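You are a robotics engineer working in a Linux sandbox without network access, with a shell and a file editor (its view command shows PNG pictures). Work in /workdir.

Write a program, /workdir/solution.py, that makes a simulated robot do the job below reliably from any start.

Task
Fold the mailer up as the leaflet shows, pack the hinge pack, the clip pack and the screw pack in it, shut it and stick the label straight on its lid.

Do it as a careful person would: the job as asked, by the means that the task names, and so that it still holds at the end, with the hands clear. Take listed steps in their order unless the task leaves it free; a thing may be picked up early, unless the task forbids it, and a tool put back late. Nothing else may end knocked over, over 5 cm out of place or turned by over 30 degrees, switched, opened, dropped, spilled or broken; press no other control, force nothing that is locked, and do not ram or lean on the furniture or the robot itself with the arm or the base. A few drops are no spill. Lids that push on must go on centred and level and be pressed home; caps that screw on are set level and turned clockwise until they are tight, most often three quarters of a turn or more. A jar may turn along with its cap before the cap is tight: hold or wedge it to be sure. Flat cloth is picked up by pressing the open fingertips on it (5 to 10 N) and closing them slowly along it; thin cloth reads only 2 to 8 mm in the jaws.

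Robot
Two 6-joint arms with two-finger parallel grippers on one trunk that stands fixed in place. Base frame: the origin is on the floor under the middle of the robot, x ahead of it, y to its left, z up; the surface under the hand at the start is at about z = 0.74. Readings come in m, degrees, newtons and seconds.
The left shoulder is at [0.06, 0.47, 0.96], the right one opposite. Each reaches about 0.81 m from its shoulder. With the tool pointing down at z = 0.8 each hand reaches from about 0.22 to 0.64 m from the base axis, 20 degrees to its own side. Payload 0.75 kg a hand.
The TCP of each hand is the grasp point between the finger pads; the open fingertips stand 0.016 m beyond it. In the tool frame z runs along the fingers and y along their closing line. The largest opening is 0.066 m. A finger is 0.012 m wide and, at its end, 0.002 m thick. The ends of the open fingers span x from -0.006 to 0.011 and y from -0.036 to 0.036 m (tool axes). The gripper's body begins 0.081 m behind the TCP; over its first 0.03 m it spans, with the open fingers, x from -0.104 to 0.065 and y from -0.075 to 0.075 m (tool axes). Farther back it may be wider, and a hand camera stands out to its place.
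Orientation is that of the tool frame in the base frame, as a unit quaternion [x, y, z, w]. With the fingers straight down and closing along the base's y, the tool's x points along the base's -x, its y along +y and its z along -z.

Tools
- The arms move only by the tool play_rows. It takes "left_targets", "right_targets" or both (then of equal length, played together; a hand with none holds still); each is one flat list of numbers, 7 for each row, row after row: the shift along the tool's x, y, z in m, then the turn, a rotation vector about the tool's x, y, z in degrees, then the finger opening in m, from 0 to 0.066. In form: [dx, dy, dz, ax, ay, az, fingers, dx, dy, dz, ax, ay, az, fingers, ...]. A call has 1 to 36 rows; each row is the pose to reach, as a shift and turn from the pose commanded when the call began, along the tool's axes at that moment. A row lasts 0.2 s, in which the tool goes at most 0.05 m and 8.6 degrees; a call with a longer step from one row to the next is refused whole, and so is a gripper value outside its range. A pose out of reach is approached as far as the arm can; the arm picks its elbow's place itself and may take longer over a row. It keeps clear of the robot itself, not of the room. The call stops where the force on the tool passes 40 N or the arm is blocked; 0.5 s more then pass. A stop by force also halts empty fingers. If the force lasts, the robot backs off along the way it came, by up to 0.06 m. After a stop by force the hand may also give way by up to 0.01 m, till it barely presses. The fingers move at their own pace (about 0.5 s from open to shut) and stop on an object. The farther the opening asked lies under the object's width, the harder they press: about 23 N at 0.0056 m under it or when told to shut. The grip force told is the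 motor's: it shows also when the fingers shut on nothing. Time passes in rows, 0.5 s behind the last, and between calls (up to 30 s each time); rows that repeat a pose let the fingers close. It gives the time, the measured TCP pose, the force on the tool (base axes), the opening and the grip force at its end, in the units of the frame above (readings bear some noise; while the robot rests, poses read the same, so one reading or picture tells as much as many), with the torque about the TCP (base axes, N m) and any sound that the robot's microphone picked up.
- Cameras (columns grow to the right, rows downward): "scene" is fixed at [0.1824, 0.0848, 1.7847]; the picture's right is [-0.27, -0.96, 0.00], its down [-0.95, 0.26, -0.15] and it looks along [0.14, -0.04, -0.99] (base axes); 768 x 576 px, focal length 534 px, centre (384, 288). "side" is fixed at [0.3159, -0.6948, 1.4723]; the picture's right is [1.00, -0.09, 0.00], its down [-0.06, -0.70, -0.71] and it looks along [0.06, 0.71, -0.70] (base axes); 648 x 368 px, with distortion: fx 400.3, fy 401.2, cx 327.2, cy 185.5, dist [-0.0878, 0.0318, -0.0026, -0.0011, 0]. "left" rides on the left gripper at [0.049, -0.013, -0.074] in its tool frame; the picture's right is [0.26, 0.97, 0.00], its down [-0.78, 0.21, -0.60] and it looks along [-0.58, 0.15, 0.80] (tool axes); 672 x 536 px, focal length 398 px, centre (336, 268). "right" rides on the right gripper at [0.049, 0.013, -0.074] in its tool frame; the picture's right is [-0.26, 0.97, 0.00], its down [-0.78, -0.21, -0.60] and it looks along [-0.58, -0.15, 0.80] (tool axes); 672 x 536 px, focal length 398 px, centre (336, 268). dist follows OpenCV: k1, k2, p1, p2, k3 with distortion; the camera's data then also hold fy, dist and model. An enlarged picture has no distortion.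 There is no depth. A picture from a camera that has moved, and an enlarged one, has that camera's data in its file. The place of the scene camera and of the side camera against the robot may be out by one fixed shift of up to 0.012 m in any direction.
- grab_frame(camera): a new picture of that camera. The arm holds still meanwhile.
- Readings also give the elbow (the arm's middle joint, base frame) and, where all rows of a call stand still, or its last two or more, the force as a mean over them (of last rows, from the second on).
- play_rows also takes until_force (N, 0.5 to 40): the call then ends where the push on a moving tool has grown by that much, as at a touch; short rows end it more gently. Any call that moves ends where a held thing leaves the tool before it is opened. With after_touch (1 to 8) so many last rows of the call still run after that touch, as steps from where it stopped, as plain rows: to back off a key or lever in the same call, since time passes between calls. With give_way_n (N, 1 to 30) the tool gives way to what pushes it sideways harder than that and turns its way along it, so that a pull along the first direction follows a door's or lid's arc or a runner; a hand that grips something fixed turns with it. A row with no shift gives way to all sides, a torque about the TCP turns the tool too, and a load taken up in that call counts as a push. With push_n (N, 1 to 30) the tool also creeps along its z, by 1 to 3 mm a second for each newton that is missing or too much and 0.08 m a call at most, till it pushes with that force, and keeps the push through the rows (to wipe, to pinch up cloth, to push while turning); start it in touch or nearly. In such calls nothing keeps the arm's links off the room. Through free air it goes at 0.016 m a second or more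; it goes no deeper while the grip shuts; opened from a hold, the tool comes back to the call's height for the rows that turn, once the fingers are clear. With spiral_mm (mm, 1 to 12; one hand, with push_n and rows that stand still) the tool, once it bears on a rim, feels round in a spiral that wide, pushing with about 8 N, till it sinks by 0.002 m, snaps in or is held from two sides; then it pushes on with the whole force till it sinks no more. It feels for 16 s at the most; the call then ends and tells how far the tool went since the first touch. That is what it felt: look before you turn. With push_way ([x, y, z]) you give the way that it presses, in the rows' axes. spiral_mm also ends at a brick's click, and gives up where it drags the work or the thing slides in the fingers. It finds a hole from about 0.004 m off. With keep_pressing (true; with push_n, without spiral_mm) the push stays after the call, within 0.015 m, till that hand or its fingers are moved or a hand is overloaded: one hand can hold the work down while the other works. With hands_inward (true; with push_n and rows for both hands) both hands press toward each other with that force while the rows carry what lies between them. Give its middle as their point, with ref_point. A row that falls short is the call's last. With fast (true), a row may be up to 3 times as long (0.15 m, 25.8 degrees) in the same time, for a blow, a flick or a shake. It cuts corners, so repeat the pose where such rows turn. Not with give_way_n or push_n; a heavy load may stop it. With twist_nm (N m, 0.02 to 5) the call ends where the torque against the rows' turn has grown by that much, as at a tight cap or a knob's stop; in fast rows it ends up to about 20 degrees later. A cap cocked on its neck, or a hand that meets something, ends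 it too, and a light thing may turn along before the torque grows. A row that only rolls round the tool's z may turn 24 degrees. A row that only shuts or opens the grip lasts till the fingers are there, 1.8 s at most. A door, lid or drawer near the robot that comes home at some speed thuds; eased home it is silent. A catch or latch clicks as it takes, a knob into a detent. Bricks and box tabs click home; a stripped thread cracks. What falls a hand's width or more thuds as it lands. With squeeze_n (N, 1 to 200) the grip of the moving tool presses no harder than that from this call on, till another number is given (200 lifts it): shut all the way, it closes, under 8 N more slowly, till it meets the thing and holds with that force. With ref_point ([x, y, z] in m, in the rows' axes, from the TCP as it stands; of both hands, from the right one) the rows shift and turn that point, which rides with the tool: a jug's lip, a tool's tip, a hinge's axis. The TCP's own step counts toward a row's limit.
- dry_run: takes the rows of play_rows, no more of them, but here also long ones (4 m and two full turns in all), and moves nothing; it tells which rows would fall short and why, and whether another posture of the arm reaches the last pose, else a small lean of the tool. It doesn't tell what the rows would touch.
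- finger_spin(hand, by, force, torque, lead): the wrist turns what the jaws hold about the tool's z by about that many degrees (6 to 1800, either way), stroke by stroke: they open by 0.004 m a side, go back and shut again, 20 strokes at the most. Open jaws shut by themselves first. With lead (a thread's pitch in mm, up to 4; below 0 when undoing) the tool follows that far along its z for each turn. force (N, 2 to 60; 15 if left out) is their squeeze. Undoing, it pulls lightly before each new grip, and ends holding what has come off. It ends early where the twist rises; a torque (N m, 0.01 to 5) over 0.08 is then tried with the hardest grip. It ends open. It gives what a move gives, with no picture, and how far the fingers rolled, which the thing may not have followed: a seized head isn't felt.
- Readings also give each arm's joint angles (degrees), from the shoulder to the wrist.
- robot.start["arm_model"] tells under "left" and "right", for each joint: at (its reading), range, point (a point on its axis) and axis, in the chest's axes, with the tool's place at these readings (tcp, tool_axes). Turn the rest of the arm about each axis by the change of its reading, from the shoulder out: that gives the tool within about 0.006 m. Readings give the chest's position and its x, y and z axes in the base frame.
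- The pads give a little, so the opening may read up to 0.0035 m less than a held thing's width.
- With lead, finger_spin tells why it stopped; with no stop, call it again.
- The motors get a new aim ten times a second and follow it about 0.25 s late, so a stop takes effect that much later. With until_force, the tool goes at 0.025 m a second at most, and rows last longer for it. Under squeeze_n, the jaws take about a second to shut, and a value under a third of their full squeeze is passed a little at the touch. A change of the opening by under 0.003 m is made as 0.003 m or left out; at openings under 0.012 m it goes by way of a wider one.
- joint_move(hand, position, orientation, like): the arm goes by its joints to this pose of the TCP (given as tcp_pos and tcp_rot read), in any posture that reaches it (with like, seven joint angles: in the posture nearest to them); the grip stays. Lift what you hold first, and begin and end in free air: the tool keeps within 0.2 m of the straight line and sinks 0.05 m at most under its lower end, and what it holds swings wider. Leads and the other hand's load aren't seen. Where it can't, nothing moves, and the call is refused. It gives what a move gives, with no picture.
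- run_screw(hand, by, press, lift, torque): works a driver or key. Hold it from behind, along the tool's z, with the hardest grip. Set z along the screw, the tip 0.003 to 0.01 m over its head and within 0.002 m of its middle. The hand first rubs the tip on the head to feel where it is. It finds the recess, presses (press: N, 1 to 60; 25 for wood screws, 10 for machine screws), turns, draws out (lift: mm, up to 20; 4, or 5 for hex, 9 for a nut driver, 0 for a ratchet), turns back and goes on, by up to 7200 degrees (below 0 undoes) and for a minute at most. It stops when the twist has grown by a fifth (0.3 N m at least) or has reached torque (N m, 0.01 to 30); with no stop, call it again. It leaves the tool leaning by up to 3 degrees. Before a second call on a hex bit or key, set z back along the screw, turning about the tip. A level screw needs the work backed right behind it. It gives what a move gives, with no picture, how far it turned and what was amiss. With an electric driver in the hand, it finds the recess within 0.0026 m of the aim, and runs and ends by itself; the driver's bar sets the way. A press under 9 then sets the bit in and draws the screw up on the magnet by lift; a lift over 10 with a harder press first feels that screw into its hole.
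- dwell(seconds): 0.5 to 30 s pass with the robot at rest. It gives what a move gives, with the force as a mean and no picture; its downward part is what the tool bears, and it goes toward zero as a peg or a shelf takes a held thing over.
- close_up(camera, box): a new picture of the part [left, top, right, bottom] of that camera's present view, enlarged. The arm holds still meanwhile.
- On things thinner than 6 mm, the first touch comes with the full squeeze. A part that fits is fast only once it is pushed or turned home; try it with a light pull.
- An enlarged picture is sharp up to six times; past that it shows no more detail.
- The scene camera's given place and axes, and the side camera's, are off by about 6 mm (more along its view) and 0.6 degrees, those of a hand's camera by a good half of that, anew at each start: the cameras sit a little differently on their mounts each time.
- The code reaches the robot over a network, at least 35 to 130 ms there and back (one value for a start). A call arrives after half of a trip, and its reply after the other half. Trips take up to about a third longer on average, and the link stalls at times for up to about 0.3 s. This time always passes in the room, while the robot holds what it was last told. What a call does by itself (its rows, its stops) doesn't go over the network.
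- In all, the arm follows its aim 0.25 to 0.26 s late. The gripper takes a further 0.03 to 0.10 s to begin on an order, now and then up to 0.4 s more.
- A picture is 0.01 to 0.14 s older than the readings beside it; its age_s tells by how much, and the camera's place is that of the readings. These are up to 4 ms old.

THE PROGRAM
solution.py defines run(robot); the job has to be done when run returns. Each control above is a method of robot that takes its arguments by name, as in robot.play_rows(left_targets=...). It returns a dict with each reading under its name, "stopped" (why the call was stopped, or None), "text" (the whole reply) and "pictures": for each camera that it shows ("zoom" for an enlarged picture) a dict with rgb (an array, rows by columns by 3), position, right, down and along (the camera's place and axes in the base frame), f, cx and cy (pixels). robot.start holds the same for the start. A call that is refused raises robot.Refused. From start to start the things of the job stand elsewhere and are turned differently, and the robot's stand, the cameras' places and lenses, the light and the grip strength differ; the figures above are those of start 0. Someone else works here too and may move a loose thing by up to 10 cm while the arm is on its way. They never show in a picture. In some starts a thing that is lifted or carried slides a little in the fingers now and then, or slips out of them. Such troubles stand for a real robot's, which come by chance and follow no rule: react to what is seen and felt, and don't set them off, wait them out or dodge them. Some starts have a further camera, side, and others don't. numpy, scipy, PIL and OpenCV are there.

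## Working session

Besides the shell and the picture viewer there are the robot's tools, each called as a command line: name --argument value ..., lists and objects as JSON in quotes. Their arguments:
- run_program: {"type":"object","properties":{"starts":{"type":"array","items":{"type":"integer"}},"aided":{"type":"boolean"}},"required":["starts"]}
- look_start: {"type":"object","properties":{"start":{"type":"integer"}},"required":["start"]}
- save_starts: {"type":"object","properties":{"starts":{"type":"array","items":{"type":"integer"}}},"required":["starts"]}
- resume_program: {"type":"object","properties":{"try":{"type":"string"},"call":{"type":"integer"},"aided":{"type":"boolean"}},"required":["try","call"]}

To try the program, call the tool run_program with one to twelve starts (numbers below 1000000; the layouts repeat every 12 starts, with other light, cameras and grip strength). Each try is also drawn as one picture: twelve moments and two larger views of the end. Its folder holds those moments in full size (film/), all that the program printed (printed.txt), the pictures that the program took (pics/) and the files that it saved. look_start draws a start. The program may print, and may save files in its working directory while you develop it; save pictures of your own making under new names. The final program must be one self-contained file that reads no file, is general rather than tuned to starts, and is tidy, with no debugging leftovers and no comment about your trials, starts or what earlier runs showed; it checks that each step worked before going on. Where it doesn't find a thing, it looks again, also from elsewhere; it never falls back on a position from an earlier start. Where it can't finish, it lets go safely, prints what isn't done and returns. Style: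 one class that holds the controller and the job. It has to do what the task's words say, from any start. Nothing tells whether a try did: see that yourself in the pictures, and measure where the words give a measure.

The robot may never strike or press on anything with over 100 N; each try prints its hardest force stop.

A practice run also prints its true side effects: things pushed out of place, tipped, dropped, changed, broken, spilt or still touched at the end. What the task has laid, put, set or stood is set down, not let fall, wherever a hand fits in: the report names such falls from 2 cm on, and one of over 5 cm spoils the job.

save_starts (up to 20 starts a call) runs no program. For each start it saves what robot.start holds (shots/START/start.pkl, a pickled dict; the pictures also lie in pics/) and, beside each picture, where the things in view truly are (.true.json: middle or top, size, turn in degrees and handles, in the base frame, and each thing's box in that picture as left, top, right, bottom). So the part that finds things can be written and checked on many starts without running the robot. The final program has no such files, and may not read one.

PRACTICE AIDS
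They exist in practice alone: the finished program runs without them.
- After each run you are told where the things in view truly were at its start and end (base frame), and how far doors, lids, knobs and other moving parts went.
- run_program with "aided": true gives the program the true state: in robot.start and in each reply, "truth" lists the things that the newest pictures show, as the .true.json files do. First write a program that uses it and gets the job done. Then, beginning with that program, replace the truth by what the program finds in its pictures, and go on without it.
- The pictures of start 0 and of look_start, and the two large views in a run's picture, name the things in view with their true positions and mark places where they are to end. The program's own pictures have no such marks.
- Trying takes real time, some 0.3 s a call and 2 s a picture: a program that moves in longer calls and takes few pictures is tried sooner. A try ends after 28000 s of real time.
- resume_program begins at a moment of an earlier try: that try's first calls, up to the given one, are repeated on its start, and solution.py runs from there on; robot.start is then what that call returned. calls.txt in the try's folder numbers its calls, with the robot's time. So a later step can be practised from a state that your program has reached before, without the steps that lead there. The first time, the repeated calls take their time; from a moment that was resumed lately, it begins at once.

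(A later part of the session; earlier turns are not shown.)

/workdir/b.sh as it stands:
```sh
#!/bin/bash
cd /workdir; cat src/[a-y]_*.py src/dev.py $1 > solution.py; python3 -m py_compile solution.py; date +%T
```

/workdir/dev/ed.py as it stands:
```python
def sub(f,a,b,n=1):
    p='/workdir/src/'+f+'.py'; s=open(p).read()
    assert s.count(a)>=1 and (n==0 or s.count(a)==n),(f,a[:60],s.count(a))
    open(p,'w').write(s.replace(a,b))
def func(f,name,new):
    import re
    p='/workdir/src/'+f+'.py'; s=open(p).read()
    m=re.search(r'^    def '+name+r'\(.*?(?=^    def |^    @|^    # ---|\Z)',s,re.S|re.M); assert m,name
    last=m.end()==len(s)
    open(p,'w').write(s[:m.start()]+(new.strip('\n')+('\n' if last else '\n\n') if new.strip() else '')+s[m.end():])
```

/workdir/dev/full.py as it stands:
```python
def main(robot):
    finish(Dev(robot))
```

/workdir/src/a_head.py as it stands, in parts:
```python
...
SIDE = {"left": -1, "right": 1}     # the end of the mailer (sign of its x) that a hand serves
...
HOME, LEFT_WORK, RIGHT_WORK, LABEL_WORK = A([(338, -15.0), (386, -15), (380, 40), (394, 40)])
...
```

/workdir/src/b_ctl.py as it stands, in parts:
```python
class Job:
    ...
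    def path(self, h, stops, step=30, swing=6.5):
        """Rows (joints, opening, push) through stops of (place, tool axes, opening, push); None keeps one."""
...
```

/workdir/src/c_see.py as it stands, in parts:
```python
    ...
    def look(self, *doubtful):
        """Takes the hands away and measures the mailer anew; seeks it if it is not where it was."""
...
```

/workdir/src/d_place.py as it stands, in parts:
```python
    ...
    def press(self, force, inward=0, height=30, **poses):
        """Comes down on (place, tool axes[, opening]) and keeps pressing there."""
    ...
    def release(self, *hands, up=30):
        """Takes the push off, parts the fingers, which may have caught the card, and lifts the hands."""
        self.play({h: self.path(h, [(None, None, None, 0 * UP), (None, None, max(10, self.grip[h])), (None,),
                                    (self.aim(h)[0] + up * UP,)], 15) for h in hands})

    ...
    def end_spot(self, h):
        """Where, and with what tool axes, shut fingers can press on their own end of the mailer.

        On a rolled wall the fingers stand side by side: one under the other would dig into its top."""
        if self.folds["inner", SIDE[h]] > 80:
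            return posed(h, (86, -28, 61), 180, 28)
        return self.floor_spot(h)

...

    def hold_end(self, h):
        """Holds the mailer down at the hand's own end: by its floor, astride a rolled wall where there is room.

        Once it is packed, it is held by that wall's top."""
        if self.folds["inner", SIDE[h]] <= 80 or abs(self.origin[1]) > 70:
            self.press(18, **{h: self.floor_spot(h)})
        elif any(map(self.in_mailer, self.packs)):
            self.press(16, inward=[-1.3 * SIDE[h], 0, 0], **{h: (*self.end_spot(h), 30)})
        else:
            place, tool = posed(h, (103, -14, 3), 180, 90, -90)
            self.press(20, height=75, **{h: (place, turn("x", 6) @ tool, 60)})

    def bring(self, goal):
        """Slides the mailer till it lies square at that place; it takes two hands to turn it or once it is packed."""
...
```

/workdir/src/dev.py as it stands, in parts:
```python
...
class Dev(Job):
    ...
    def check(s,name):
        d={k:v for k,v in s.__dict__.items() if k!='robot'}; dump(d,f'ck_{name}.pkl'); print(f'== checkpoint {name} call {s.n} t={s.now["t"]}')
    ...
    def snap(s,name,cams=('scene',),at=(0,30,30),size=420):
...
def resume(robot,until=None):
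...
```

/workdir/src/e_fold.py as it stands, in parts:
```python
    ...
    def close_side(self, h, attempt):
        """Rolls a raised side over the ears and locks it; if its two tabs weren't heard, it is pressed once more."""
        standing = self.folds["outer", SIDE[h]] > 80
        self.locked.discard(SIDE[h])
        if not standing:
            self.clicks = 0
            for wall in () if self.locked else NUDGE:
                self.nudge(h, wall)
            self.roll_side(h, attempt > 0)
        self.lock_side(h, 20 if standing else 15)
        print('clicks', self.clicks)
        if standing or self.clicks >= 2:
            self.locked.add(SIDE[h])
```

```bash
cd /workdir; cp -r src tmp/src_128; python3 - <<'E'
import sys; sys.path.insert(0,'dev')
from ed import *
sub('d_place','''            self.press(16, inward=[-1.3 * SIDE[h], 0, 0], **{h: (*self.end_spot(h), 30)})
        else:
''','''            self.press_top(h)
        else:
''')
sub('d_place','''    def hold_end(self, h):
''','''    def press_top(self, h):
        """Presses on the top of the rolled wall at the hand's own end."""
        self.press(16, inward=[-1.3 * SIDE[h], 0, 0], **{h: (*self.end_spot(h), 30)})

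    def hold_end(self, h):
''')
sub('e_fold','''        if standing or self.clicks >= 2:
            self.locked.add(SIDE[h])
''','''        if standing or self.clicks >= 2:
            self.locked.add(SIDE[h])
            self.press_top(h)       # this takes the tabs all the way into their slots
            self.ang('seated')
            self.release(h)
''')
E
cat > dev/t4.py <<'E'
def main(robot):
    j=resume(robot); j.skip=None
    j.bring(LEFT_WORK); j.hold_end("right")
    j.close_side("left",0)
    j.ang('after')
    j.release("right",up=60); j.look(("outer",-1))
    j.snap('end',size=400); j.check('end')
E
./b.sh dev/t4.py
```

```text
00:31:41
```

resume_program --try "116_start86" --call 348 --aided true

```text
start 86: the program ran to its end; ended at 673 s after 55 calls; force stops 0; side effects: none; picture: runs/129_start86/film.png
truly, at the start (base frame, m): mailer middle [0.362, 0.025, 0.741], turned -60.0 degrees; hinge pack middle [0.578, 0.421, 0.748], turned 56.0 degrees; mailer inside top [0.366, 0.027, 0.743], turned -60.0 degrees; clip pack middle [0.495, 0.289, 0.748], turned 142.0 degrees; screw pack middle [0.389, 0.27, 0.748], turned 108.0 degrees; label middle [0.368, -0.345, 0.815], turned -82.0 degrees; mailer right front ear middle [0.352, -0.118, 0.741], turned to -0.0 degrees (shut 90.0, open 0.0); mailer front wall middle [0.292, -0.016, 0.741], turned to 0.0 degrees (shut 90.0, open 0.0); mailer right outer wall middle [0.425, -0.084, 0.741], turned to -0.0 degrees (shut 90.0, open 0.0); mailer right wall top middle [0.44, -0.111, 0.741], turned to 0.0 degrees (shut 90.0, open 0.0); mailer right inner wall middle [0.456, -0.137, 0.741], turned to 0.0 degrees (shut 90.0, open 0.0); mailer right back ear middle [0.491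, -0.038, 0.741], turned to 0.0 degrees (shut 90.0, open 0.0); mailer back wall middle [0.433, 0.066, 0.741], turned to -0.0 degrees (shut 90.0, open 0.0); mailer left lid wing middle [0.45, 0.199, 0.741], turned to 0.0 degrees (shut 90.0, open 0.0); mailer left front ear middle [0.234, 0.088, 0.741], turned to -0.0 degrees (shut 90.0, open 0.0); mailer left outer wall middle [0.299, 0.134, 0.741], turned to -0.0 degrees (shut 90.0, open 0.0)
truly, at the end (base frame, m): mailer middle [0.384, -0.026, 0.742], turned -87.0 degrees; hinge pack middle [0.578, 0.421, 0.748], turned 56.0 degrees; mailer inside top [0.388, -0.026, 0.743], turned -87.0 degrees; clip pack middle [0.495, 0.289, 0.748], turned 142.0 degrees; screw pack middle [0.381, 0.351, 0.748], turned 108.0 degrees; label middle [0.368, -0.345, 0.815], turned -82.0 degrees; label feeder middle [0.408, -0.34, 0.777], turned -82.0 degrees; mailer right inner wall middle [0.393, -0.213, 0.742], turned to 0.1 degrees (shut 90.0, open 0.0); mailer right front ear middle [0.326, -0.145, 0.768], turned to -25.1 degrees (shut 90.0, open 0.0); mailer right lid wing middle [0.446, -0.13, 0.85], turned to 0.1 degrees (shut 90.0, open 0.0); mailer right wall top middle [0.392, -0.182, 0.742], turned to -0.1 degrees (shut 90.0, open 0.0); mailer right outer wall middle [0.39, -0.152, 0.742], turned to 0.1 degrees (shut 90.0, open 0.0); mailer left lid wing middle [0.434, 0.083, 0.85], turned to 7.6 degrees (shut 90.0, open 0.0); mailer right back ear middle [0.449, -0.141, 0.767], turned to -10.3 degrees (shut 90.0, open 0.0); mailer left wall top middle [0.38, 0.069, 0.796], turned to 95.0 degrees (shut 90.0, open 0.0); mailer left front ear middle [0.35, 0.068, 0.768], turned to 89.5 degrees (shut 90.0, open 0.0)
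truly, parts that move: mailer right front ear turns from 90 (shut) to 0 (open) degrees: -0 at the start, -25.1 to -0 on the way, -25.1 at the end; mailer front wall turns from 90 (shut) to 0 (open) degrees: 0 at the start, 0 to 92.5 on the way, 90.3 at the end; mailer right outer wall turns from 90 (shut) to 0 (open) degrees: -0 at the start, -0 to 0.1 on the way, 0.1 at the end; mailer right wall top turns from 90 (shut) to 0 (open) degrees: 0 at the start, -0.1 to 0 on the way, -0.1 at the end; mailer right inner wall turns from 90 (shut) to 0 (open) degrees: 0 at the start, 0 to 0.1 on the way, 0.1 at the end; mailer right back ear turns from 90 (shut) to 0 (open) degrees: 0 at the start, -10.3 to 0 on the way, -10.3 at the end; mailer back wall turns from 90 (shut) to 0 (open) degrees: -0 at the start, -0 to 86.8 on the way, 86.7 at the end; mailer left lid wing turns from 90 (shut) to 0 (open) degrees: 0 at the start, 0 to 11.9 on the way, 7.6 at the end
```

```bash
cd /workdir; grep -E ' box|^clicks|click|F=\[.* -(15|16|19|23)|Troub|Error' runs/129_start86/log.txt | sed -E 's/ (L|R)(be|fe)=[-0-9]+//g' | cut -c1-190 | tail -9; ls runs/129_start86 | grep '^s0' | tail -8
```

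```text
  #6 pushed box [2. 1. 1.] -1 tilt 0  fw=90 Liw=100 Low=90 Lwt=81
~ 387 t=655.0 l p=[-94.5 -13.8  58. ] e=[-1.5  0.2 -0. ] F=[  0.   0. -15.] op=0 | r p=[ 81.1 -12.6   2.2] e=[ 1.1  1.4 -0.8] F=[  0.   0. -18.] op=0
  #7 locked box [2. 1. 1.] -1 tilt 0  Liw=98 Llidwing=8 Low=90 Lwt=81
clicks 2
~ 393 t=663.4 l p=[-85.  -27.9  61.3] e=[1.  0.1 0.3] F=[  1.3   0.  -16. ] op=29 | r p=[ 81.1 -12.7   2.2] e=[ 1.1  1.3 -0.8] F=[  0.   0. -18.] op=0
  #8 seated box [2. 1. 1.] -1 tilt 0  Liw=85 Llidwing=8 Low=90 Lwt=95
  #9 after box [2. 1. 2.] -1 tilt 0  fw=90 Liw=86 Llidwing=8 Low=90 Lwt=95
  #10 look box [ 1. -0.  2.] 1 tilt 0  Llidwing=8 Lwt=95
  #11 end box [ 1. -0.  2.] 1 tilt 0  Llidwing=8 Lwt=95
s007_locked_scene.png
s007_locked_side.png
s008_seated_scene.png
s008_seated_side.png
s009_after_scene.png
s009_after_side.png
s010_outerL.png
s011_end_scene.png
```

```bash
cd /workdir; cp -r src tmp/src_130; ./b.sh dev/full.py
```

```text
00:35:27
```

run_program --starts '[95,96,97,98,99,160,161,162,163,164,165,166]'

```text
start 95: the program ran to its end; ended at 1336 s after 710 calls; force stops 0; side effects: none; picture: runs/130_start95/film.png
truly, at the start (base frame, m): mailer middle [0.342, 0.01, 0.741], turned -81.0 degrees; hinge pack middle [0.405, 0.233, 0.748], turned 148.0 degrees; mailer inside top [0.346, 0.011, 0.743], turned -81.0 degrees; clip pack middle [0.309, 0.279, 0.748], turned -5.0 degrees; screw pack middle [0.574, 0.427, 0.748], turned 124.0 degrees; label middle [0.455, -0.428, 0.815], turned -66.0 degrees; mailer right front ear middle [0.282, -0.12, 0.741], turned to -0.0 degrees (shut 90.0, open 0.0); mailer front wall middle [0.262, -0.003, 0.741], turned to -0.0 degrees (shut 90.0, open 0.0); mailer right outer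 wall middle [0.362, -0.114, 0.741], turned to -0.0 degrees (shut 90.0, open 0.0); mailer left inner wall middle [0.313, 0.195, 0.741], turned to 0.0 degrees (shut 90.0, open 0.0); mailer right wall top middle [0.367, -0.145, 0.741], turned to 0.0 degrees (shut 90.0, open 0.0); mailer left wall top middle [0.317, 0.165, 0.741], turned to 0.0 degrees (shut 90.0, open 0.0); mailer right inner wall middle [0.371, -0.175, 0.741], turned to 0.0 degrees (shut 90.0, open 0.0); mailer left outer wall middle [0.322, 0.134, 0.741], turned to -0.0 degrees (shut 90.0, open 0.0); mailer right back ear middle [0.44, -0.095, 0.741], turned to 0.0 degrees (shut 90.0, open 0.0); mailer back wall middle [0.423, 0.023, 0.741], turned to -0.0 degrees (shut 90.0, open 0.0)
truly, at the end (base frame, m): mailer middle [0.386, 0.043, 0.741], turned -86.0 degrees; hinge pack middle [0.393, -0.001, 0.751], turned 5.0 degrees; mailer inside top [0.39, 0.044, 0.743], turned -86.0 degrees; clip pack middle [0.386, 0.097, 0.751], turned -177.0 degrees; screw pack middle [0.39, 0.05, 0.751], turned -176.0 degrees; label middle [0.39, 0.022, 0.796], turned -86.0 degrees; label feeder middle [0.492, -0.411, 0.777], turned -66.0 degrees; mailer left wall top middle [0.379, 0.138, 0.796], turned to 93.5 degrees (shut 90.0, open 0.0); mailer left front ear middle [0.349, 0.136, 0.768], turned to 89.5 degrees (shut 90.0, open 0.0); mailer left outer wall middle [0.379, 0.142, 0.769], turned to 89.5 degrees (shut 90.0, open 0.0); mailer left inner wall middle [0.379, 0.135, 0.769], turned to 85.7 degrees (shut 90.0, open 0.0); mailer left lid wing middle [0.38, 0.129, 0.774], turned to 94.6 degrees (shut 90.0, open 0.0); mailer left back ear middle [0.409, 0.14, 0.767], turned to 89.5 degrees (shut 90.0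, open 0.0); mailer right wall top middle [0.393, -0.052, 0.796], turned to 94.2 degrees (shut 90.0, open 0.0); mailer right front ear middle [0.362, -0.054, 0.768], turned to 89.5 degrees (shut 90.0, open 0.0); mailer lid middle [0.387, 0.043, 0.794], turned to 91.5 degrees (shut 90.0, open 0.0)
truly, parts that move: mailer right front ear turns from 90 (shut) to 0 (open) degrees: -0 at the start, -49.4 to 161.2 on the way, 89.5 at the end; mailer front wall turns from 90 (shut) to 0 (open) degrees: -0 at the start, -0 to 152.1 on the way, 89.4 at the end; mailer right outer wall turns from 90 (shut) to 0 (open) degrees: -0 at the start, -0 to 90.6 on the way, 89.5 at the end; mailer left inner wall turns from 90 (shut) to 0 (open) degrees: 0 at the start, -0.2 to 109.2 on the way, 85.7 at the end; mailer right wall top turns from 90 (shut) to 0 (open) degrees: 0 at the start, -0.9 to 98.8 on the way, 94.2 at the end; mailer left wall top turns from 90 (shut) to 0 (open) degrees: 0 at the start, 0 to 98.6 on the way, 93.5 at the end; mailer right inner wall turns from 90 (shut) to 0 (open) degrees: 0 at the start, 0 to 109.5 on the way, 85 at the end; mailer left outer wall turns from 90 (shut) to 0 (open) degrees: -0 at the start, -0 to 90.6 on the way, 89.5 at the end

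start 96: the program ran to its end; ended at 1405 s after 788 calls; force stops 1, the hardest at 43 N; side effects: none; picture: runs/130_start96/film.png
truly, at the start (base frame, m): mailer middle [0.317, 0.055, 0.741], turned -78.0 degrees; hinge pack middle [0.272, 0.342, 0.748], turned -142.0 degrees; mailer inside top [0.321, 0.055, 0.743], turned -78.0 degrees; clip pack middle [0.572, 0.273, 0.748], turned -105.0 degrees; screw pack middle [0.392, 0.306, 0.748], turned 17.0 degrees; label middle [0.461, -0.352, 0.815], turned -79.0 degrees; mailer left lid wing middle [0.454, 0.193, 0.741], turned to 0.0 degrees (shut 90.0, open 0.0); mailer left back ear middle [0.371, 0.187, 0.741], turned to 0.0 degrees (shut 90.0, open 0.0); mailer left inner wall middle [0.278, 0.238, 0.741], turned to 0.0 degrees (shut 90.0, open 0.0); mailer left wall top middle [0.284, 0.208, 0.741], turned to 0.0 degrees (shut 90.0, open 0.0); mailer left outer wall middle [0.291, 0.178, 0.741], turned to -0.0 degrees (shut 90.0, open 0.0); mailer lid middle [0.475, 0.088, 0.741], turned to -0.0 degrees (shut 90.0, open 0.0); mailer right front ear middle [0.263, -0.078, 0.741], turned to -0.0 degrees (shut 90.0, open 0.0); mailer tuck flap middle [0.55, 0.104, 0.741], turned to -0.0 degrees (shut 90.0, open 0.0); mailer right outer wall middle [0.343, -0.069, 0.741], turned to -0.0 degrees (shut 90.0, open 0.0); mailer front wall middle [0.238, 0.038, 0.741], turned to 0.0 degrees (shut 90.0, open 0.0)
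truly, at the end (base frame, m): mailer middle [0.382, 0.036, 0.741], turned -86.0 degrees; hinge pack middle [0.394, -0.01, 0.751], turned 4.0 degrees; mailer inside top [0.386, 0.036, 0.743], turned -86.0 degrees; clip pack middle [0.386, 0.087, 0.751], turned -177.0 degrees; screw pack middle [0.386, 0.039, 0.751], turned 4.0 degrees; label middle [0.384, 0.014, 0.796], turned -87.0 degrees; label feeder middle [0.501, -0.344, 0.777], turned -79.0 degrees; mailer left wall top middle [0.375, 0.131, 0.796], turned to 94.5 degrees (shut 90.0, open 0.0); mailer left front ear middle [0.345, 0.129, 0.768], turned to 89.5 degrees (shut 90.0, open 0.0); mailer left outer wall middle [0.375, 0.134, 0.769], turned to 89.5 degrees (shut 90.0, open 0.0); mailer left inner wall middle [0.376, 0.127, 0.769], turned to 84.8 degrees (shut 90.0, open 0.0); mailer left lid wing middle [0.377, 0.118, 0.775], turned to 102.6 degrees (shut 90.0, open 0.0); mailer left back ear middle [0.405, 0.133, 0.767], turned to 89.5 degrees (shut 90.0, open 0.0); mailer right wall top middle [0.388, -0.059, 0.796], turned to 93.2 degrees (shut 90.0, open 0.0); mailer right front ear middle [0.358, -0.061, 0.768], turned to 89.5 degrees (shut 90.0, open 0.0); mailer lid middle [0.382, 0.036, 0.794], turned to 91.5 degrees (shut 90.0, open 0.0)
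truly, parts that move: mailer left lid wing turns from 90 (shut) to 0 (open) degrees: 0 at the start, -0.9 to 172 on the way, 102.6 at the end; mailer left back ear turns from 90 (shut) to 0 (open) degrees: 0 at the start, -27.8 to 148.1 on the way, 89.5 at the end; mailer left inner wall turns from 90 (shut) to 0 (open) degrees: 0 at the start, 0 to 101.1 on the way, 84.8 at the end; mailer left wall top turns from 90 (shut) to 0 (open) degrees: 0 at the start, 0 to 98.6 on the way, 94.5 at the end; mailer left outer wall turns from 90 (shut) to 0 (open) degrees: -0 at the start, -0 to 90.6 on the way, 89.5 at the end; mailer lid turns from 90 (shut) to 0 (open) degrees: -0 at the start, -4.3 to 91.5 on the way, 91.5 at the end; mailer right front ear turns from 90 (shut) to 0 (open) degrees: -0 at the start, -40.5 to 163.5 on the way, 89.5 at the end; mailer tuck flap turns from 90 (shut) to 0 (open) degrees: -0 at the start, -0 to 116.5 on the way, 88 at the end

start 97: the program ran to its end; ended at 1416 s after 792 calls; force stops 0; side effects: none; picture: runs/130_start97/film.png
truly, at the start (base frame, m): mailer middle [0.378, -0.066, 0.741], turned -108.0 degrees; hinge pack middle [0.285, 0.295, 0.748], turned 98.0 degrees; mailer inside top [0.382, -0.067, 0.743], turned -108.0 degrees; clip pack middle [0.409, 0.444, 0.748], turned 17.0 degrees; screw pack middle [0.445, 0.286, 0.748], turned 161.0 degrees; label middle [0.438, -0.335, 0.815], turned -117.0 degrees; mailer front wall middle [0.301, -0.041, 0.741], turned to 0.0 degrees (shut 90.0, open 0.0); mailer left inner wall middle [0.436, 0.112, 0.741], turned to 0.0 degrees (shut 90.0, open 0.0); mailer left front ear middle [0.339, 0.071, 0.741], turned to -0.0 degrees (shut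 90.0, open 0.0); mailer left wall top middle [0.427, 0.083, 0.741], turned to 0.0 degrees (shut 90.0, open 0.0); mailer right front ear middle [0.265, -0.154, 0.741], turned to -0.0 degrees (shut 90.0, open 0.0); mailer left outer wall middle [0.417, 0.054, 0.741], turned to -0.0 degrees (shut 90.0, open 0.0); mailer right outer wall middle [0.339, -0.186, 0.741], turned to -0.0 degrees (shut 90.0, open 0.0); mailer right wall top middle [0.33, -0.215, 0.741], turned to 0.0 degrees (shut 90.0, open 0.0); mailer back wall middle [0.456, -0.091, 0.741], turned to -0.0 degrees (shut 90.0, open 0.0); mailer right inner wall middle [0.32, -0.244, 0.741], turned to 0.0 degrees (shut 90.0, open 0.0)
truly, at the end (base frame, m): mailer middle [0.389, 0.041, 0.741], turned -87.0 degrees; hinge pack middle [0.396, -0.005, 0.751], turned 4.0 degrees; mailer inside top [0.393, 0.041, 0.743], turned -87.0 degrees; clip pack middle [0.39, 0.093, 0.751], turned -177.0 degrees; screw pack middle [0.391, 0.044, 0.751], turned 5.0 degrees; label middle [0.393, 0.02, 0.796], turned -87.0 degrees; label feeder middle [0.474, -0.354, 0.777], turned -117.0 degrees; mailer left wall top middle [0.383, 0.136, 0.796], turned to 93.4 degrees (shut 90.0, open 0.0); mailer left front ear middle [0.353, 0.134, 0.768], turned to 89.5 degrees (shut 90.0, open 0.0); mailer left outer wall middle [0.383, 0.139, 0.769], turned to 89.5 degrees (shut 90.0, open 0.0); mailer left inner wall middle [0.384, 0.132, 0.769], turned to 85.8 degrees (shut 90.0, open 0.0); mailer left lid wing middle [0.385, 0.126, 0.774], turned to 93.4 degrees (shut 90.0, open 0.0); mailer left back ear middle [0.413, 0.137, 0.767], turned to 89.5 degrees (shut 90.0, open 0.0); mailer right wall top middle [0.394, -0.055,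 0.796], turned to 94.0 degrees (shut 90.0, open 0.0); mailer right front ear middle [0.364, -0.056, 0.768], turned to 89.5 degrees (shut 90.0, open 0.0); mailer right outer wall middle [0.395, -0.058, 0.769], turned to 89.5 degrees (shut 90.0, open 0.0)
truly, parts that move: mailer front wall turns from 90 (shut) to 0 (open) degrees: 0 at the start, 0 to 149 on the way, 89.4 at the end; mailer left inner wall turns from 90 (shut) to 0 (open) degrees: 0 at the start, 0 to 108.9 on the way, 85.8 at the end; mailer left front ear turns from 90 (shut) to 0 (open) degrees: -0 at the start, -37.2 to 152.1 on the way, 89.5 at the end; mailer left wall top turns from 90 (shut) to 0 (open) degrees: 0 at the start, 0 to 98.3 on the way, 93.4 at the end; mailer right front ear turns from 90 (shut) to 0 (open) degrees: -0 at the start, -37.2 to 153.4 on the way, 89.5 at the end; mailer left outer wall turns from 90 (shut) to 0 (open) degrees: -0 at the start, -0 to 90.6 on the way, 89.5 at the end; mailer right outer wall turns from 90 (shut) to 0 (open) degrees: -0 at the start, -0 to 90.5 on the way, 89.5 at the end; mailer right wall top turns from 90 (shut) to 0 (open) degrees: 0 at the start, -0.8 to 99.1 on the way, 94 at the end

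start 98: the program ran to its end; ended at 1458 s after 805 calls; force stops 0; side effects: none; picture: runs/130_start98/film.png
truly, at the start (base frame, m): mailer middle [0.362, 0.025, 0.741], turned -60.0 degrees; hinge pack middle [0.578, 0.421, 0.748], turned 56.0 degrees; mailer inside top [0.366, 0.027, 0.743], turned -60.0 degrees; clip pack middle [0.495, 0.289, 0.748], turned 142.0 degrees; screw pack middle [0.389, 0.27, 0.748], turned 108.0 degrees; label middle [0.368, -0.345, 0.815], turned -82.0 degrees; mailer front wall middle [0.292, -0.016, 0.741], turned to 0.0 degrees (shut 90.0, open 0.0); mailer right front ear middle [0.352, -0.118, 0.741], turned to -0.0 degrees (shut 90.0, open 0.0); mailer right outer wall middle [0.425, -0.084, 0.741], turned to -0.0 degrees (shut 90.0, open 0.0); mailer left front ear middle [0.234, 0.088, 0.741], turned to -0.0 degrees (shut 90.0, open 0.0); mailer right wall top middle [0.44, -0.111, 0.741], turned to 0.0 degrees (shut 90.0, open 0.0); mailer right inner wall middle [0.456, -0.137, 0.741], turned to 0.0 degrees (shut 90.0, open 0.0); mailer left outer wall middle [0.299, 0.134, 0.741], turned to -0.0 degrees (shut 90.0, open 0.0); mailer left lid wing middle [0.45, 0.199, 0.741], turned to 0.0 degrees (shut 90.0, open 0.0); mailer back wall middle [0.433, 0.066, 0.741], turned to -0.0 degrees (shut 90.0, open 0.0); mailer right back ear middle [0.491, -0.038, 0.741], turned to 0.0 degrees (shut 90.0, open 0.0)
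truly, at the end (base frame, m): mailer middle [0.386, 0.039, 0.741], turned -87.0 degrees; hinge pack middle [0.397, -0.007, 0.751], turned 3.0 degrees; mailer inside top [0.39, 0.039, 0.743], turned -87.0 degrees; clip pack middle [0.392, 0.09, 0.751], turned -179.0 degrees; screw pack middle [0.394, 0.044, 0.751], turned 3.0 degrees; label middle [0.385, 0.016, 0.796], turned -87.0 degrees; label feeder middle [0.408, -0.34, 0.777], turned -82.0 degrees; mailer left wall top middle [0.381, 0.134, 0.796], turned to 93.4 degrees (shut 90.0, open 0.0); mailer left front ear middle [0.35, 0.132, 0.768], turned to 89.5 degrees (shut 90.0, open 0.0); mailer left outer wall middle [0.38, 0.137, 0.769], turned to 89.5 degrees (shut 90.0, open 0.0); mailer left inner wall middle [0.381, 0.13, 0.769], turned to 85.9 degrees (shut 90.0, open 0.0); mailer left lid wing middle [0.382, 0.124, 0.774], turned to 95.8 degrees (shut 90.0, open 0.0); mailer left back ear middle [0.411, 0.135, 0.767], turned to 89.5 degrees (shut 90.0, open 0.0); mailer right wall top middle [0.391, -0.056, 0.796], turned to 93.7 degrees (shut 90.0, open 0.0); mailer right front ear middle [0.361, -0.058, 0.768], turned to 89.5 degrees (shut 90.0, open 0.0); mailer right outer wall middle [0.392, -0.06, 0.769], turned to 89.5 degrees (shut 90.0, open 0.0)
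truly, parts that move: mailer front wall turns from 90 (shut) to 0 (open) degrees: 0 at the start, 0 to 154.9 on the way, 89.4 at the end; mailer right front ear turns from 90 (shut) to 0 (open) degrees: -0 at the start, -59.1 to 159.3 on the way, 89.5 at the end; mailer right outer wall turns from 90 (shut) to 0 (open) degrees: -0 at the start, -0 to 90.6 on the way, 89.5 at the end; mailer left front ear turns from 90 (shut) to 0 (open) degrees: -0 at the start, -59.1 to 152.5 on the way, 89.5 at the end; mailer right wall top turns from 90 (shut) to 0 (open) degrees: 0 at the start, -0.8 to 98.7 on the way, 93.7 at the end; mailer right inner wall turns from 90 (shut) to 0 (open) degrees: 0 at the start, 0 to 105.5 on the way, 85.5 at the end; mailer left outer wall turns from 90 (shut) to 0 (open) degrees: -0 at the start, -0 to 90.5 on the way, 89.5 at the end; mailer left lid wing turns from 90 (shut) to 0 (open) degrees: 0 at the start, -0.8 to 167.8 on the way, 95.8 at the end

start 99: the program ran to its end; ended at 1264 s after 726 calls; force stops 0; side effects: none; picture: runs/130_start99/film.png
truly, at the start (base frame, m): mailer middle [0.374, 0.008, 0.741], turned -57.0 degrees; hinge pack middle [0.638, 0.41, 0.748], turned 112.0 degrees; mailer inside top [0.378, 0.01, 0.743], turned -57.0 degrees; clip pack middle [0.365, 0.407, 0.748], turned 64.0 degrees; screw pack middle [0.53, 0.456, 0.748], turned 45.0 degrees; label middle [0.515, -0.35, 0.815], turned -95.0 degrees; mailer left lid wing middle [0.452, 0.186, 0.741], turned to 0.0 degrees (shut 90.0, open 0.0); mailer left back ear middle [0.377, 0.151, 0.741], turned to 0.0 degrees (shut 90.0, open 0.0); mailer left inner wall middle [0.272, 0.165, 0.741], turned to 0.0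 degrees (shut 90.0, open 0.0); mailer left wall top middle [0.289, 0.14, 0.741], turned to 0.0 degrees (shut 90.0, open 0.0); mailer tuck flap middle [0.574, 0.137, 0.741], turned to -0.0 degrees (shut 90.0, open 0.0); mailer left outer wall middle [0.306, 0.114, 0.741], turned to -0.0 degrees (shut 90.0, open 0.0); mailer lid middle [0.51, 0.096, 0.741], turned to -0.0 degrees (shut 90.0, open 0.0); mailer front wall middle [0.306, -0.036, 0.741], turned to -0.0 degrees (shut 90.0, open 0.0); mailer back wall middle [0.443, 0.053, 0.741], turned to -0.0 degrees (shut 90.0, open 0.0); mailer left front ear middle [0.243, 0.064, 0.741], turned to -0.0 degrees (shut 90.0, open 0.0)
truly, at the end (base frame, m): mailer middle [0.383, 0.044, 0.741], turned -85.0 degrees; hinge pack middle [0.391, -0.005, 0.751], turned -175.0 degrees; mailer inside top [0.387, 0.044, 0.743], turned -85.0 degrees; clip pack middle [0.382, 0.096, 0.751], turned 4.0 degrees; screw pack middle [0.392, 0.049, 0.751], turned 5.0 degrees; label middle [0.384, 0.023, 0.796], turned -85.0 degrees; label feeder middle [0.555, -0.354, 0.777], turned -95.0 degrees; mailer left wall top middle [0.375, 0.139, 0.796], turned to 92.9 degrees (shut 90.0, open 0.0); mailer left front ear middle [0.344, 0.136, 0.768], turned to 89.5 degrees (shut 90.0, open 0.0); mailer left outer wall middle [0.374, 0.142, 0.769], turned to 89.5 degrees (shut 90.0, open 0.0); mailer left inner wall middle [0.375, 0.135, 0.769], turned to 86.3 degrees (shut 90.0, open 0.0); mailer left lid wing middle [0.376, 0.128, 0.774], turned to 98.1 degrees (shut 90.0, open 0.0); mailer left back ear middle [0.404, 0.141, 0.767], turned to 89.5 degrees (shut 90.0, open 0.0); mailer right wall top middle [0.391, -0.051, 0.796], turned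 to 94.2 degrees (shut 90.0, open 0.0); mailer right front ear middle [0.36, -0.053, 0.768], turned to 89.5 degrees (shut 90.0, open 0.0); mailer right outer wall middle [0.391, -0.054, 0.769], turned to 89.5 degrees (shut 90.0, open 0.0)
truly, parts that move: mailer left lid wing turns from 90 (shut) to 0 (open) degrees: 0 at the start, -0.8 to 164.7 on the way, 98.1 at the end; mailer left back ear turns from 90 (shut) to 0 (open) degrees: 0 at the start, -27 to 144.1 on the way, 89.5 at the end; mailer left inner wall turns from 90 (shut) to 0 (open) degrees: 0 at the start, 0 to 109.1 on the way, 86.3 at the end; mailer left wall top turns from 90 (shut) to 0 (open) degrees: 0 at the start, -1.2 to 98.7 on the way, 92.9 at the end; mailer tuck flap turns from 90 (shut) to 0 (open) degrees: -0 at the start, -0 to 116.5 on the way, 88.1 at the end; mailer left outer wall turns from 90 (shut) to 0 (open) degrees: -0 at the start, -0 to 90.5 on the way, 89.5 at the end; mailer lid turns from 90 (shut) to 0 (open) degrees: -0 at the start, -5 to 91.5 on the way, 91.4 at the end; mailer front wall turns from 90 (shut) to 0 (open) degrees: -0 at the start, -0 to 156.1 on the way, 89.4 at the end

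start 160: the program ran to its end; ended at 1385 s after 801 calls; force stops 0; side effects: none; picture: runs/130_start160/film.png
truly, at the start (base frame, m): mailer middle [0.445, 0.052, 0.741], turned 132.0 degrees; hinge pack middle [0.326, 0.297, 0.748], turned 48.0 degrees; mailer inside top [0.442, 0.049, 0.743], turned 132.0 degrees; clip pack middle [0.466, 0.257, 0.748], turned -32.0 degrees; screw pack middle [0.52, 0.369, 0.748], turned -151.0 degrees; label middle [0.499, -0.4, 0.815], turned -89.0 degrees; mailer lid middle [0.324, -0.056, 0.741], turned to -0.0 degrees (shut 90.0, open 0.0); mailer left lid wing middle [0.395, -0.136, 0.741], turned to 0.0 degrees (shut 90.0, open 0.0); mailer tuck flap middle [0.268, -0.107, 0.741], turned to -0.0 degrees (shut 90.0, open 0.0); mailer back wall middle [0.384, -0.003, 0.741], turned to -0.0 degrees (shut 90.0, open 0.0); mailer left back ear middle [0.464, -0.09, 0.741], turned to 0.0 degrees (shut 90.0, open 0.0); mailer right lid wing middle [0.252, 0.023, 0.741], turned to 0.0 degrees (shut 90.0, open 0.0); mailer right front ear middle [0.425, 0.194, 0.741], turned to -0.0 degrees (shut 90.0, open 0.0); mailer right back ear middle [0.306, 0.087, 0.741], turned to 0.0 degrees (shut 90.0, open 0.0); mailer left outer wall middle [0.529, -0.042, 0.741], turned to -0.0 degrees (shut 90.0, open 0.0); mailer left wall top middle [0.549, -0.065, 0.741], turned to 0.0 degrees (shut 90.0, open 0.0)
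truly, at the end (base frame, m): mailer middle [0.393, 0.051, 0.741], turned -85.0 degrees; hinge pack middle [0.401, 0.005, 0.751], turned -175.0 degrees; mailer inside top [0.397, 0.051, 0.743], turned -85.0 degrees; clip pack middle [0.392, 0.105, 0.751], turned -177.0 degrees; screw pack middle [0.397, 0.056, 0.751], turned -175.0 degrees; label middle [0.396, 0.03, 0.796], turned -86.0 degrees; label feeder middle [0.539, -0.399, 0.777], turned -89.0 degrees; mailer left wall top middle [0.385, 0.146, 0.796], turned to 93.8 degrees (shut 90.0, open 0.0); mailer left front ear middle [0.355, 0.143, 0.768], turned to 89.5 degrees (shut 90.0, open 0.0); mailer left outer wall middle [0.385, 0.149, 0.769], turned to 89.5 degrees (shut 90.0, open 0.0); mailer left inner wall middle [0.386, 0.142, 0.769], turned to 85.4 degrees (shut 90.0, open 0.0); mailer left lid wing middle [0.387, 0.136, 0.774], turned to 94.7 degrees (shut 90.0, open 0.0); mailer left back ear middle [0.415, 0.148, 0.767], turned to 89.5 degrees (shut 90.0, open 0.0); mailer right wall top middle [0.401, -0.044, 0.796], turned to 93.8 degrees (shut 90.0, open 0.0); mailer lid middle [0.394, 0.051, 0.794], turned to 91.4 degrees (shut 90.0, open 0.0); mailer right front ear middle [0.37, -0.047, 0.768], turned to 89.5 degrees (shut 90.0, open 0.0)
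truly, parts that move: mailer lid turns from 90 (shut) to 0 (open) degrees: -0 at the start, -4.6 to 91.5 on the way, 91.4 at the end; mailer left lid wing turns from 90 (shut) to 0 (open) degrees: 0 at the start, -0.8 to 162.7 on the way, 94.7 at the end; mailer tuck flap turns from 90 (shut) to 0 (open) degrees: -0 at the start, -0 to 116.7 on the way, 88.1 at the end; mailer back wall turns from 90 (shut) to 0 (open) degrees: -0 at the start, -0.1 to 146.9 on the way, 91.1 at the end; mailer left back ear turns from 90 (shut) to 0 (open) degrees: 0 at the start, -25.4 to 142.2 on the way, 89.5 at the end; mailer right lid wing turns from 90 (shut) to 0 (open) degrees: 0 at the start, 0 to 167.4 on the way, 97.6 at the end; mailer right front ear turns from 90 (shut) to 0 (open) degrees: -0 at the start, -45 to 159.2 on the way, 89.5 at the end; mailer right back ear turns from 90 (shut) to 0 (open) degrees: 0 at the start, -25.4 to 152.7 on the way, 89.5 at the end

start 161: the program ran to its end; ended at 1344 s after 758 calls; force stops 0; side effects: none; picture: runs/130_start161/film.png
truly, at the start (base frame, m): mailer middle [0.425, -0.042, 0.741], turned 75.0 degrees; hinge pack middle [0.348, 0.478, 0.748], turned 93.0 degrees; mailer inside top [0.421, -0.041, 0.743], turned 75.0 degrees; clip pack middle [0.49, 0.267, 0.748], turned -87.0 degrees; screw pack middle [0.505, 0.356, 0.748], turned -62.0 degrees; label middle [0.528, -0.34, 0.815], turned -76.0 degrees; mailer left back ear middle [0.317, -0.136, 0.741], turned to 0.0 degrees (shut 90.0, open 0.0); mailer back wall middle [0.346, -0.021, 0.741], turned to -0.0 degrees (shut 90.0, open 0.0); mailer left outer wall middle [0.393, -0.164, 0.741], turned to -0.0 degrees (shut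 90.0, open 0.0); mailer left lid wing middle [0.241, -0.103, 0.741], turned to 0.0 degrees (shut 90.0, open 0.0); mailer left wall top middle [0.385, -0.193, 0.741], turned to 0.0 degrees (shut 90.0, open 0.0); mailer lid middle [0.269, 0.0, 0.741], turned to -0.0 degrees (shut 90.0, open 0.0); mailer left inner wall middle [0.377, -0.223, 0.741], turned to 0.0 degrees (shut 90.0, open 0.0); mailer left front ear middle [0.472, -0.177, 0.741], turned to -0.0 degrees (shut 90.0, open 0.0); mailer front wall middle [0.504, -0.063, 0.741], turned to 0.0 degrees (shut 90.0, open 0.0); mailer tuck flap middle [0.196, 0.019, 0.741], turned to -0.0 degrees (shut 90.0, open 0.0)
truly, at the end (base frame, m): mailer middle [0.39, 0.04, 0.741], turned -86.0 degrees; hinge pack middle [0.398, -0.008, 0.751], turned 6.0 degrees; mailer inside top [0.394, 0.04, 0.743], turned -86.0 degrees; clip pack middle [0.39, 0.09, 0.751], turned -178.0 degrees; screw pack middle [0.395, 0.043, 0.751], turned -175.0 degrees; label middle [0.393, 0.016, 0.796], turned -86.0 degrees; mailer left wall top middle [0.382, 0.135, 0.796], turned to 93.3 degrees (shut 90.0, open 0.0); label feeder middle [0.567, -0.33, 0.777], turned -76.0 degrees; mailer left front ear middle [0.352, 0.132, 0.768], turned to 89.5 degrees (shut 90.0, open 0.0); mailer left outer wall middle [0.382, 0.138, 0.769], turned to 89.5 degrees (shut 90.0, open 0.0); mailer left inner wall middle [0.383, 0.131, 0.769], turned to 85.9 degrees (shut 90.0, open 0.0); mailer left lid wing middle [0.384, 0.125, 0.774], turned to 94.4 degrees (shut 90.0, open 0.0); mailer left back ear middle [0.412, 0.137, 0.767], turned to 89.5 degrees (shut 90.0, open 0.0); mailer right wall top middle [0.397, -0.055, 0.796], turned to 93.9 degrees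 (shut 90.0, open 0.0); mailer right front ear middle [0.366, -0.057, 0.768], turned to 89.5 degrees (shut 90.0, open 0.0); mailer right outer wall middle [0.397, -0.058, 0.769], turned to 89.5 degrees (shut 90.0, open 0.0)
truly, parts that move: mailer left back ear turns from 90 (shut) to 0 (open) degrees: 0 at the start, -26.2 to 143.3 on the way, 89.5 at the end; mailer back wall turns from 90 (shut) to 0 (open) degrees: -0 at the start, -0.1 to 147.1 on the way, 91 at the end; mailer left outer wall turns from 90 (shut) to 0 (open) degrees: -0 at the start, -0 to 90.6 on the way, 89.5 at the end; mailer left lid wing turns from 90 (shut) to 0 (open) degrees: 0 at the start, -0.8 to 159.5 on the way, 94.4 at the end; mailer left wall top turns from 90 (shut) to 0 (open) degrees: 0 at the start, 0 to 98.5 on the way, 93.3 at the end; mailer lid turns from 90 (shut) to 0 (open) degrees: -0 at the start, -4.9 to 91.5 on the way, 91.5 at the end; mailer left inner wall turns from 90 (shut) to 0 (open) degrees: 0 at the start, 0 to 109.3 on the way, 85.9 at the end; mailer left front ear turns from 90 (shut) to 0 (open) degrees: -0 at the start, -53.7 to 151.4 on the way, 89.5 at the end

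start 162: the program ran to its end; ended at 1405 s after 792 calls; force stops 0; side effects: none; picture: runs/130_start162/film.png
truly, at the start (base frame, m): mailer middle [0.508, 0.097, 0.741], turned 86.0 degrees; hinge pack middle [0.343, 0.304, 0.748], turned 1.0 degrees; mailer inside top [0.504, 0.098, 0.743], turned 86.0 degrees; clip pack middle [0.611, 0.439, 0.748], turned -79.0 degrees; screw pack middle [0.447, 0.422, 0.748], turned -105.0 degrees; label middle [0.46, -0.365, 0.815], turned -56.0 degrees; mailer left lid wing middle [0.339, 0.001, 0.741], turned to 0.0 degrees (shut 90.0, open 0.0); mailer tuck flap middle [0.271, 0.113, 0.741], turned to -0.0 degrees (shut 90.0, open 0.0); mailer lid middle [0.347, 0.108, 0.741], turned to -0.0 degrees (shut 90.0, open 0.0); mailer left back ear middle [0.42, -0.016, 0.741], turned to 0.0 degrees (shut 90.0, open 0.0); mailer right inner wall middle [0.52, 0.284, 0.741], turned to 0.0 degrees (shut 90.0, open 0.0); mailer back wall middle [0.426, 0.103, 0.741], turned to -0.0 degrees (shut 90.0, open 0.0); mailer right wall top middle [0.518, 0.254, 0.741], turned to 0.0 degrees (shut 90.0, open 0.0); mailer right back ear middle [0.436, 0.221, 0.741], turned to 0.0 degrees (shut 90.0, open 0.0); mailer right outer wall middle [0.516, 0.223, 0.741], turned to -0.0 degrees (shut 90.0, open 0.0); mailer left outer wall middle [0.5, -0.028, 0.741], turned to -0.0 degrees (shut 90.0, open 0.0)
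truly, at the end (base frame, m): mailer middle [0.399, 0.042, 0.741], turned -90.0 degrees; hinge pack middle [0.403, -0.004, 0.751], turned -178.0 degrees; mailer inside top [0.403, 0.042, 0.743], turned -90.0 degrees; clip pack middle [0.404, 0.095, 0.751], turned -1.0 degrees; screw pack middle [0.402, 0.047, 0.751], turned -179.0 degrees; label middle [0.399, 0.02, 0.796], turned -90.0 degrees; label feeder middle [0.493, -0.343, 0.777], turned -56.0 degrees; mailer left wall top middle [0.398, 0.137, 0.796], turned to 94.4 degrees (shut 90.0, open 0.0); mailer left front ear middle [0.368, 0.137, 0.768], turned to 89.5 degrees (shut 90.0, open 0.0); mailer left outer wall middle [0.398, 0.14, 0.769], turned to 89.5 degrees (shut 90.0, open 0.0); mailer left inner wall middle [0.398, 0.133, 0.769], turned to 84.8 degrees (shut 90.0, open 0.0); mailer left lid wing middle [0.399, 0.127, 0.774], turned to 95.3 degrees (shut 90.0, open 0.0); mailer left back ear middle [0.428, 0.137, 0.767], turned to 89.5 degrees (shut 90.0, open 0.0); mailer right wall top middle [0.4, -0.054, 0.796], turned to 93.7 degrees (shut 90.0, open 0.0); mailer lid middle [0.4, 0.042, 0.794], turned to 91.5 degrees (shut 90.0, open 0.0); mailer right outer wall middle [0.4, -0.057, 0.769], turned to 89.5 degrees (shut 90.0, open 0.0)
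truly, parts that move: mailer left lid wing turns from 90 (shut) to 0 (open) degrees: 0 at the start, -0.9 to 167.7 on the way, 95.3 at the end; mailer tuck flap turns from 90 (shut) to 0 (open) degrees: -0 at the start, -0 to 113.6 on the way, 88 at the end; mailer lid turns from 90 (shut) to 0 (open) degrees: -0 at the start, -4.9 to 91.5 on the way, 91.5 at the end; mailer left back ear turns from 90 (shut) to 0 (open) degrees: 0 at the start, -20.9 to 144.4 on the way, 89.5 at the end; mailer right inner wall turns from 90 (shut) to 0 (open) degrees: 0 at the start, 0 to 109.4 on the way, 85.5 at the end; mailer back wall turns from 90 (shut) to 0 (open) degrees: -0 at the start, -0.1 to 145.2 on the way, 91.1 at the end; mailer right wall top turns from 90 (shut) to 0 (open) degrees: 0 at the start, -0.6 to 98.9 on the way, 93.7 at the end; mailer right back ear turns from 90 (shut) to 0 (open) degrees: 0 at the start, -20.9 to 155.6 on the way, 89.5 at the end

start 163: the program ran to its end; ended at 1281 s after 727 calls; force stops 0; side effects: none; picture: runs/130_start163/film.png
truly, at the start (base frame, m): mailer middle [0.354, -0.072, 0.741], turned -92.0 degrees; hinge pack middle [0.525, 0.358, 0.748], turned 7.0 degrees; mailer inside top [0.358, -0.073, 0.743], turned -92.0 degrees; clip pack middle [0.441, 0.27, 0.748], turned 37.0 degrees; screw pack middle [0.287, 0.274, 0.748], turned -92.0 degrees; label middle [0.457, -0.408, 0.815], turned -115.0 degrees; mailer front wall middle [0.273, -0.07, 0.741], turned to 0.0 degrees (shut 90.0, open 0.0); mailer right outer wall middle [0.349, -0.198, 0.741], turned to -0.0 degrees (shut 90.0, open 0.0); mailer right front ear middle [0.27, -0.188, 0.741], turned to -0.0 degrees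 (shut 90.0, open 0.0); mailer back wall middle [0.436, -0.075, 0.741], turned to -0.0 degrees (shut 90.0, open 0.0); mailer right wall top middle [0.348, -0.229, 0.741], turned to 0.0 degrees (shut 90.0, open 0.0); mailer right back ear middle [0.43, -0.194, 0.741], turned to 0.0 degrees (shut 90.0, open 0.0); mailer right inner wall middle [0.347, -0.26, 0.741], turned to 0.0 degrees (shut 90.0, open 0.0); mailer left inner wall middle [0.361, 0.115, 0.741], turned to 0.0 degrees (shut 90.0, open 0.0); mailer left outer wall middle [0.359, 0.053, 0.741], turned to -0.0 degrees (shut 90.0, open 0.0); mailer left front ear middle [0.278, 0.049, 0.741], turned to -0.0 degrees (shut 90.0, open 0.0)
truly, at the end (base frame, m): mailer middle [0.391, 0.033, 0.741], turned -87.0 degrees; hinge pack middle [0.395, -0.012, 0.751], turned 3.0 degrees; mailer inside top [0.395, 0.034, 0.743], turned -87.0 degrees; clip pack middle [0.392, 0.09, 0.751], turned -5.0 degrees; screw pack middle [0.395, 0.039, 0.751], turned -177.0 degrees; label middle [0.393, 0.011, 0.796], turned -88.0 degrees; label feeder middle [0.494, -0.426, 0.777], turned -115.0 degrees; mailer left wall top middle [0.386, 0.128, 0.796], turned to 93.5 degrees (shut 90.0, open 0.0); mailer left front ear middle [0.356, 0.127, 0.768], turned to 89.5 degrees (shut 90.0, open 0.0); mailer left outer wall middle [0.386, 0.132, 0.769], turned to 89.5 degrees (shut 90.0, open 0.0); mailer left inner wall middle [0.386, 0.125, 0.769], turned to 85.8 degrees (shut 90.0, open 0.0); mailer left lid wing middle [0.387, 0.119, 0.774], turned to 92.8 degrees (shut 90.0, open 0.0); mailer left back ear middle [0.416, 0.13, 0.767], turned to 89.5 degrees (shut 90.0, open 0.0); mailer right wall top middle [0.395, -0.062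, 0.796], turned to 94.0 degrees (shut 90.0, open 0.0); mailer right front ear middle [0.365, -0.063, 0.768], turned to 89.5 degrees (shut 90.0, open 0.0); mailer right outer wall middle [0.396, -0.065, 0.769], turned to 89.5 degrees (shut 90.0, open 0.0)
truly, parts that move: mailer front wall turns from 90 (shut) to 0 (open) degrees: 0 at the start, 0 to 148.3 on the way, 89.4 at the end; mailer right outer wall turns from 90 (shut) to 0 (open) degrees: -0 at the start, -0 to 90.5 on the way, 89.5 at the end; mailer right front ear turns from 90 (shut) to 0 (open) degrees: -0 at the start, -34.3 to 153.8 on the way, 89.5 at the end; mailer back wall turns from 90 (shut) to 0 (open) degrees: -0 at the start, -0 to 141.4 on the way, 91 at the end; mailer right wall top turns from 90 (shut) to 0 (open) degrees: 0 at the start, -0.9 to 99.1 on the way, 94 at the end; mailer right back ear turns from 90 (shut) to 0 (open) degrees: 0 at the start, -27.8 to 154.7 on the way, 89.5 at the end; mailer right inner wall turns from 90 (shut) to 0 (open) degrees: 0 at the start, 0 to 100.1 on the way, 85.3 at the end; mailer left inner wall turns from 90 (shut) to 0 (open) degrees: 0 at the start, 0 to 109.1 on the way, 85.8 at the end

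start 164: the program ran to its end; ended at 1411 s after 809 calls; force stops 0; side effects: none; picture: runs/130_start164/film.png
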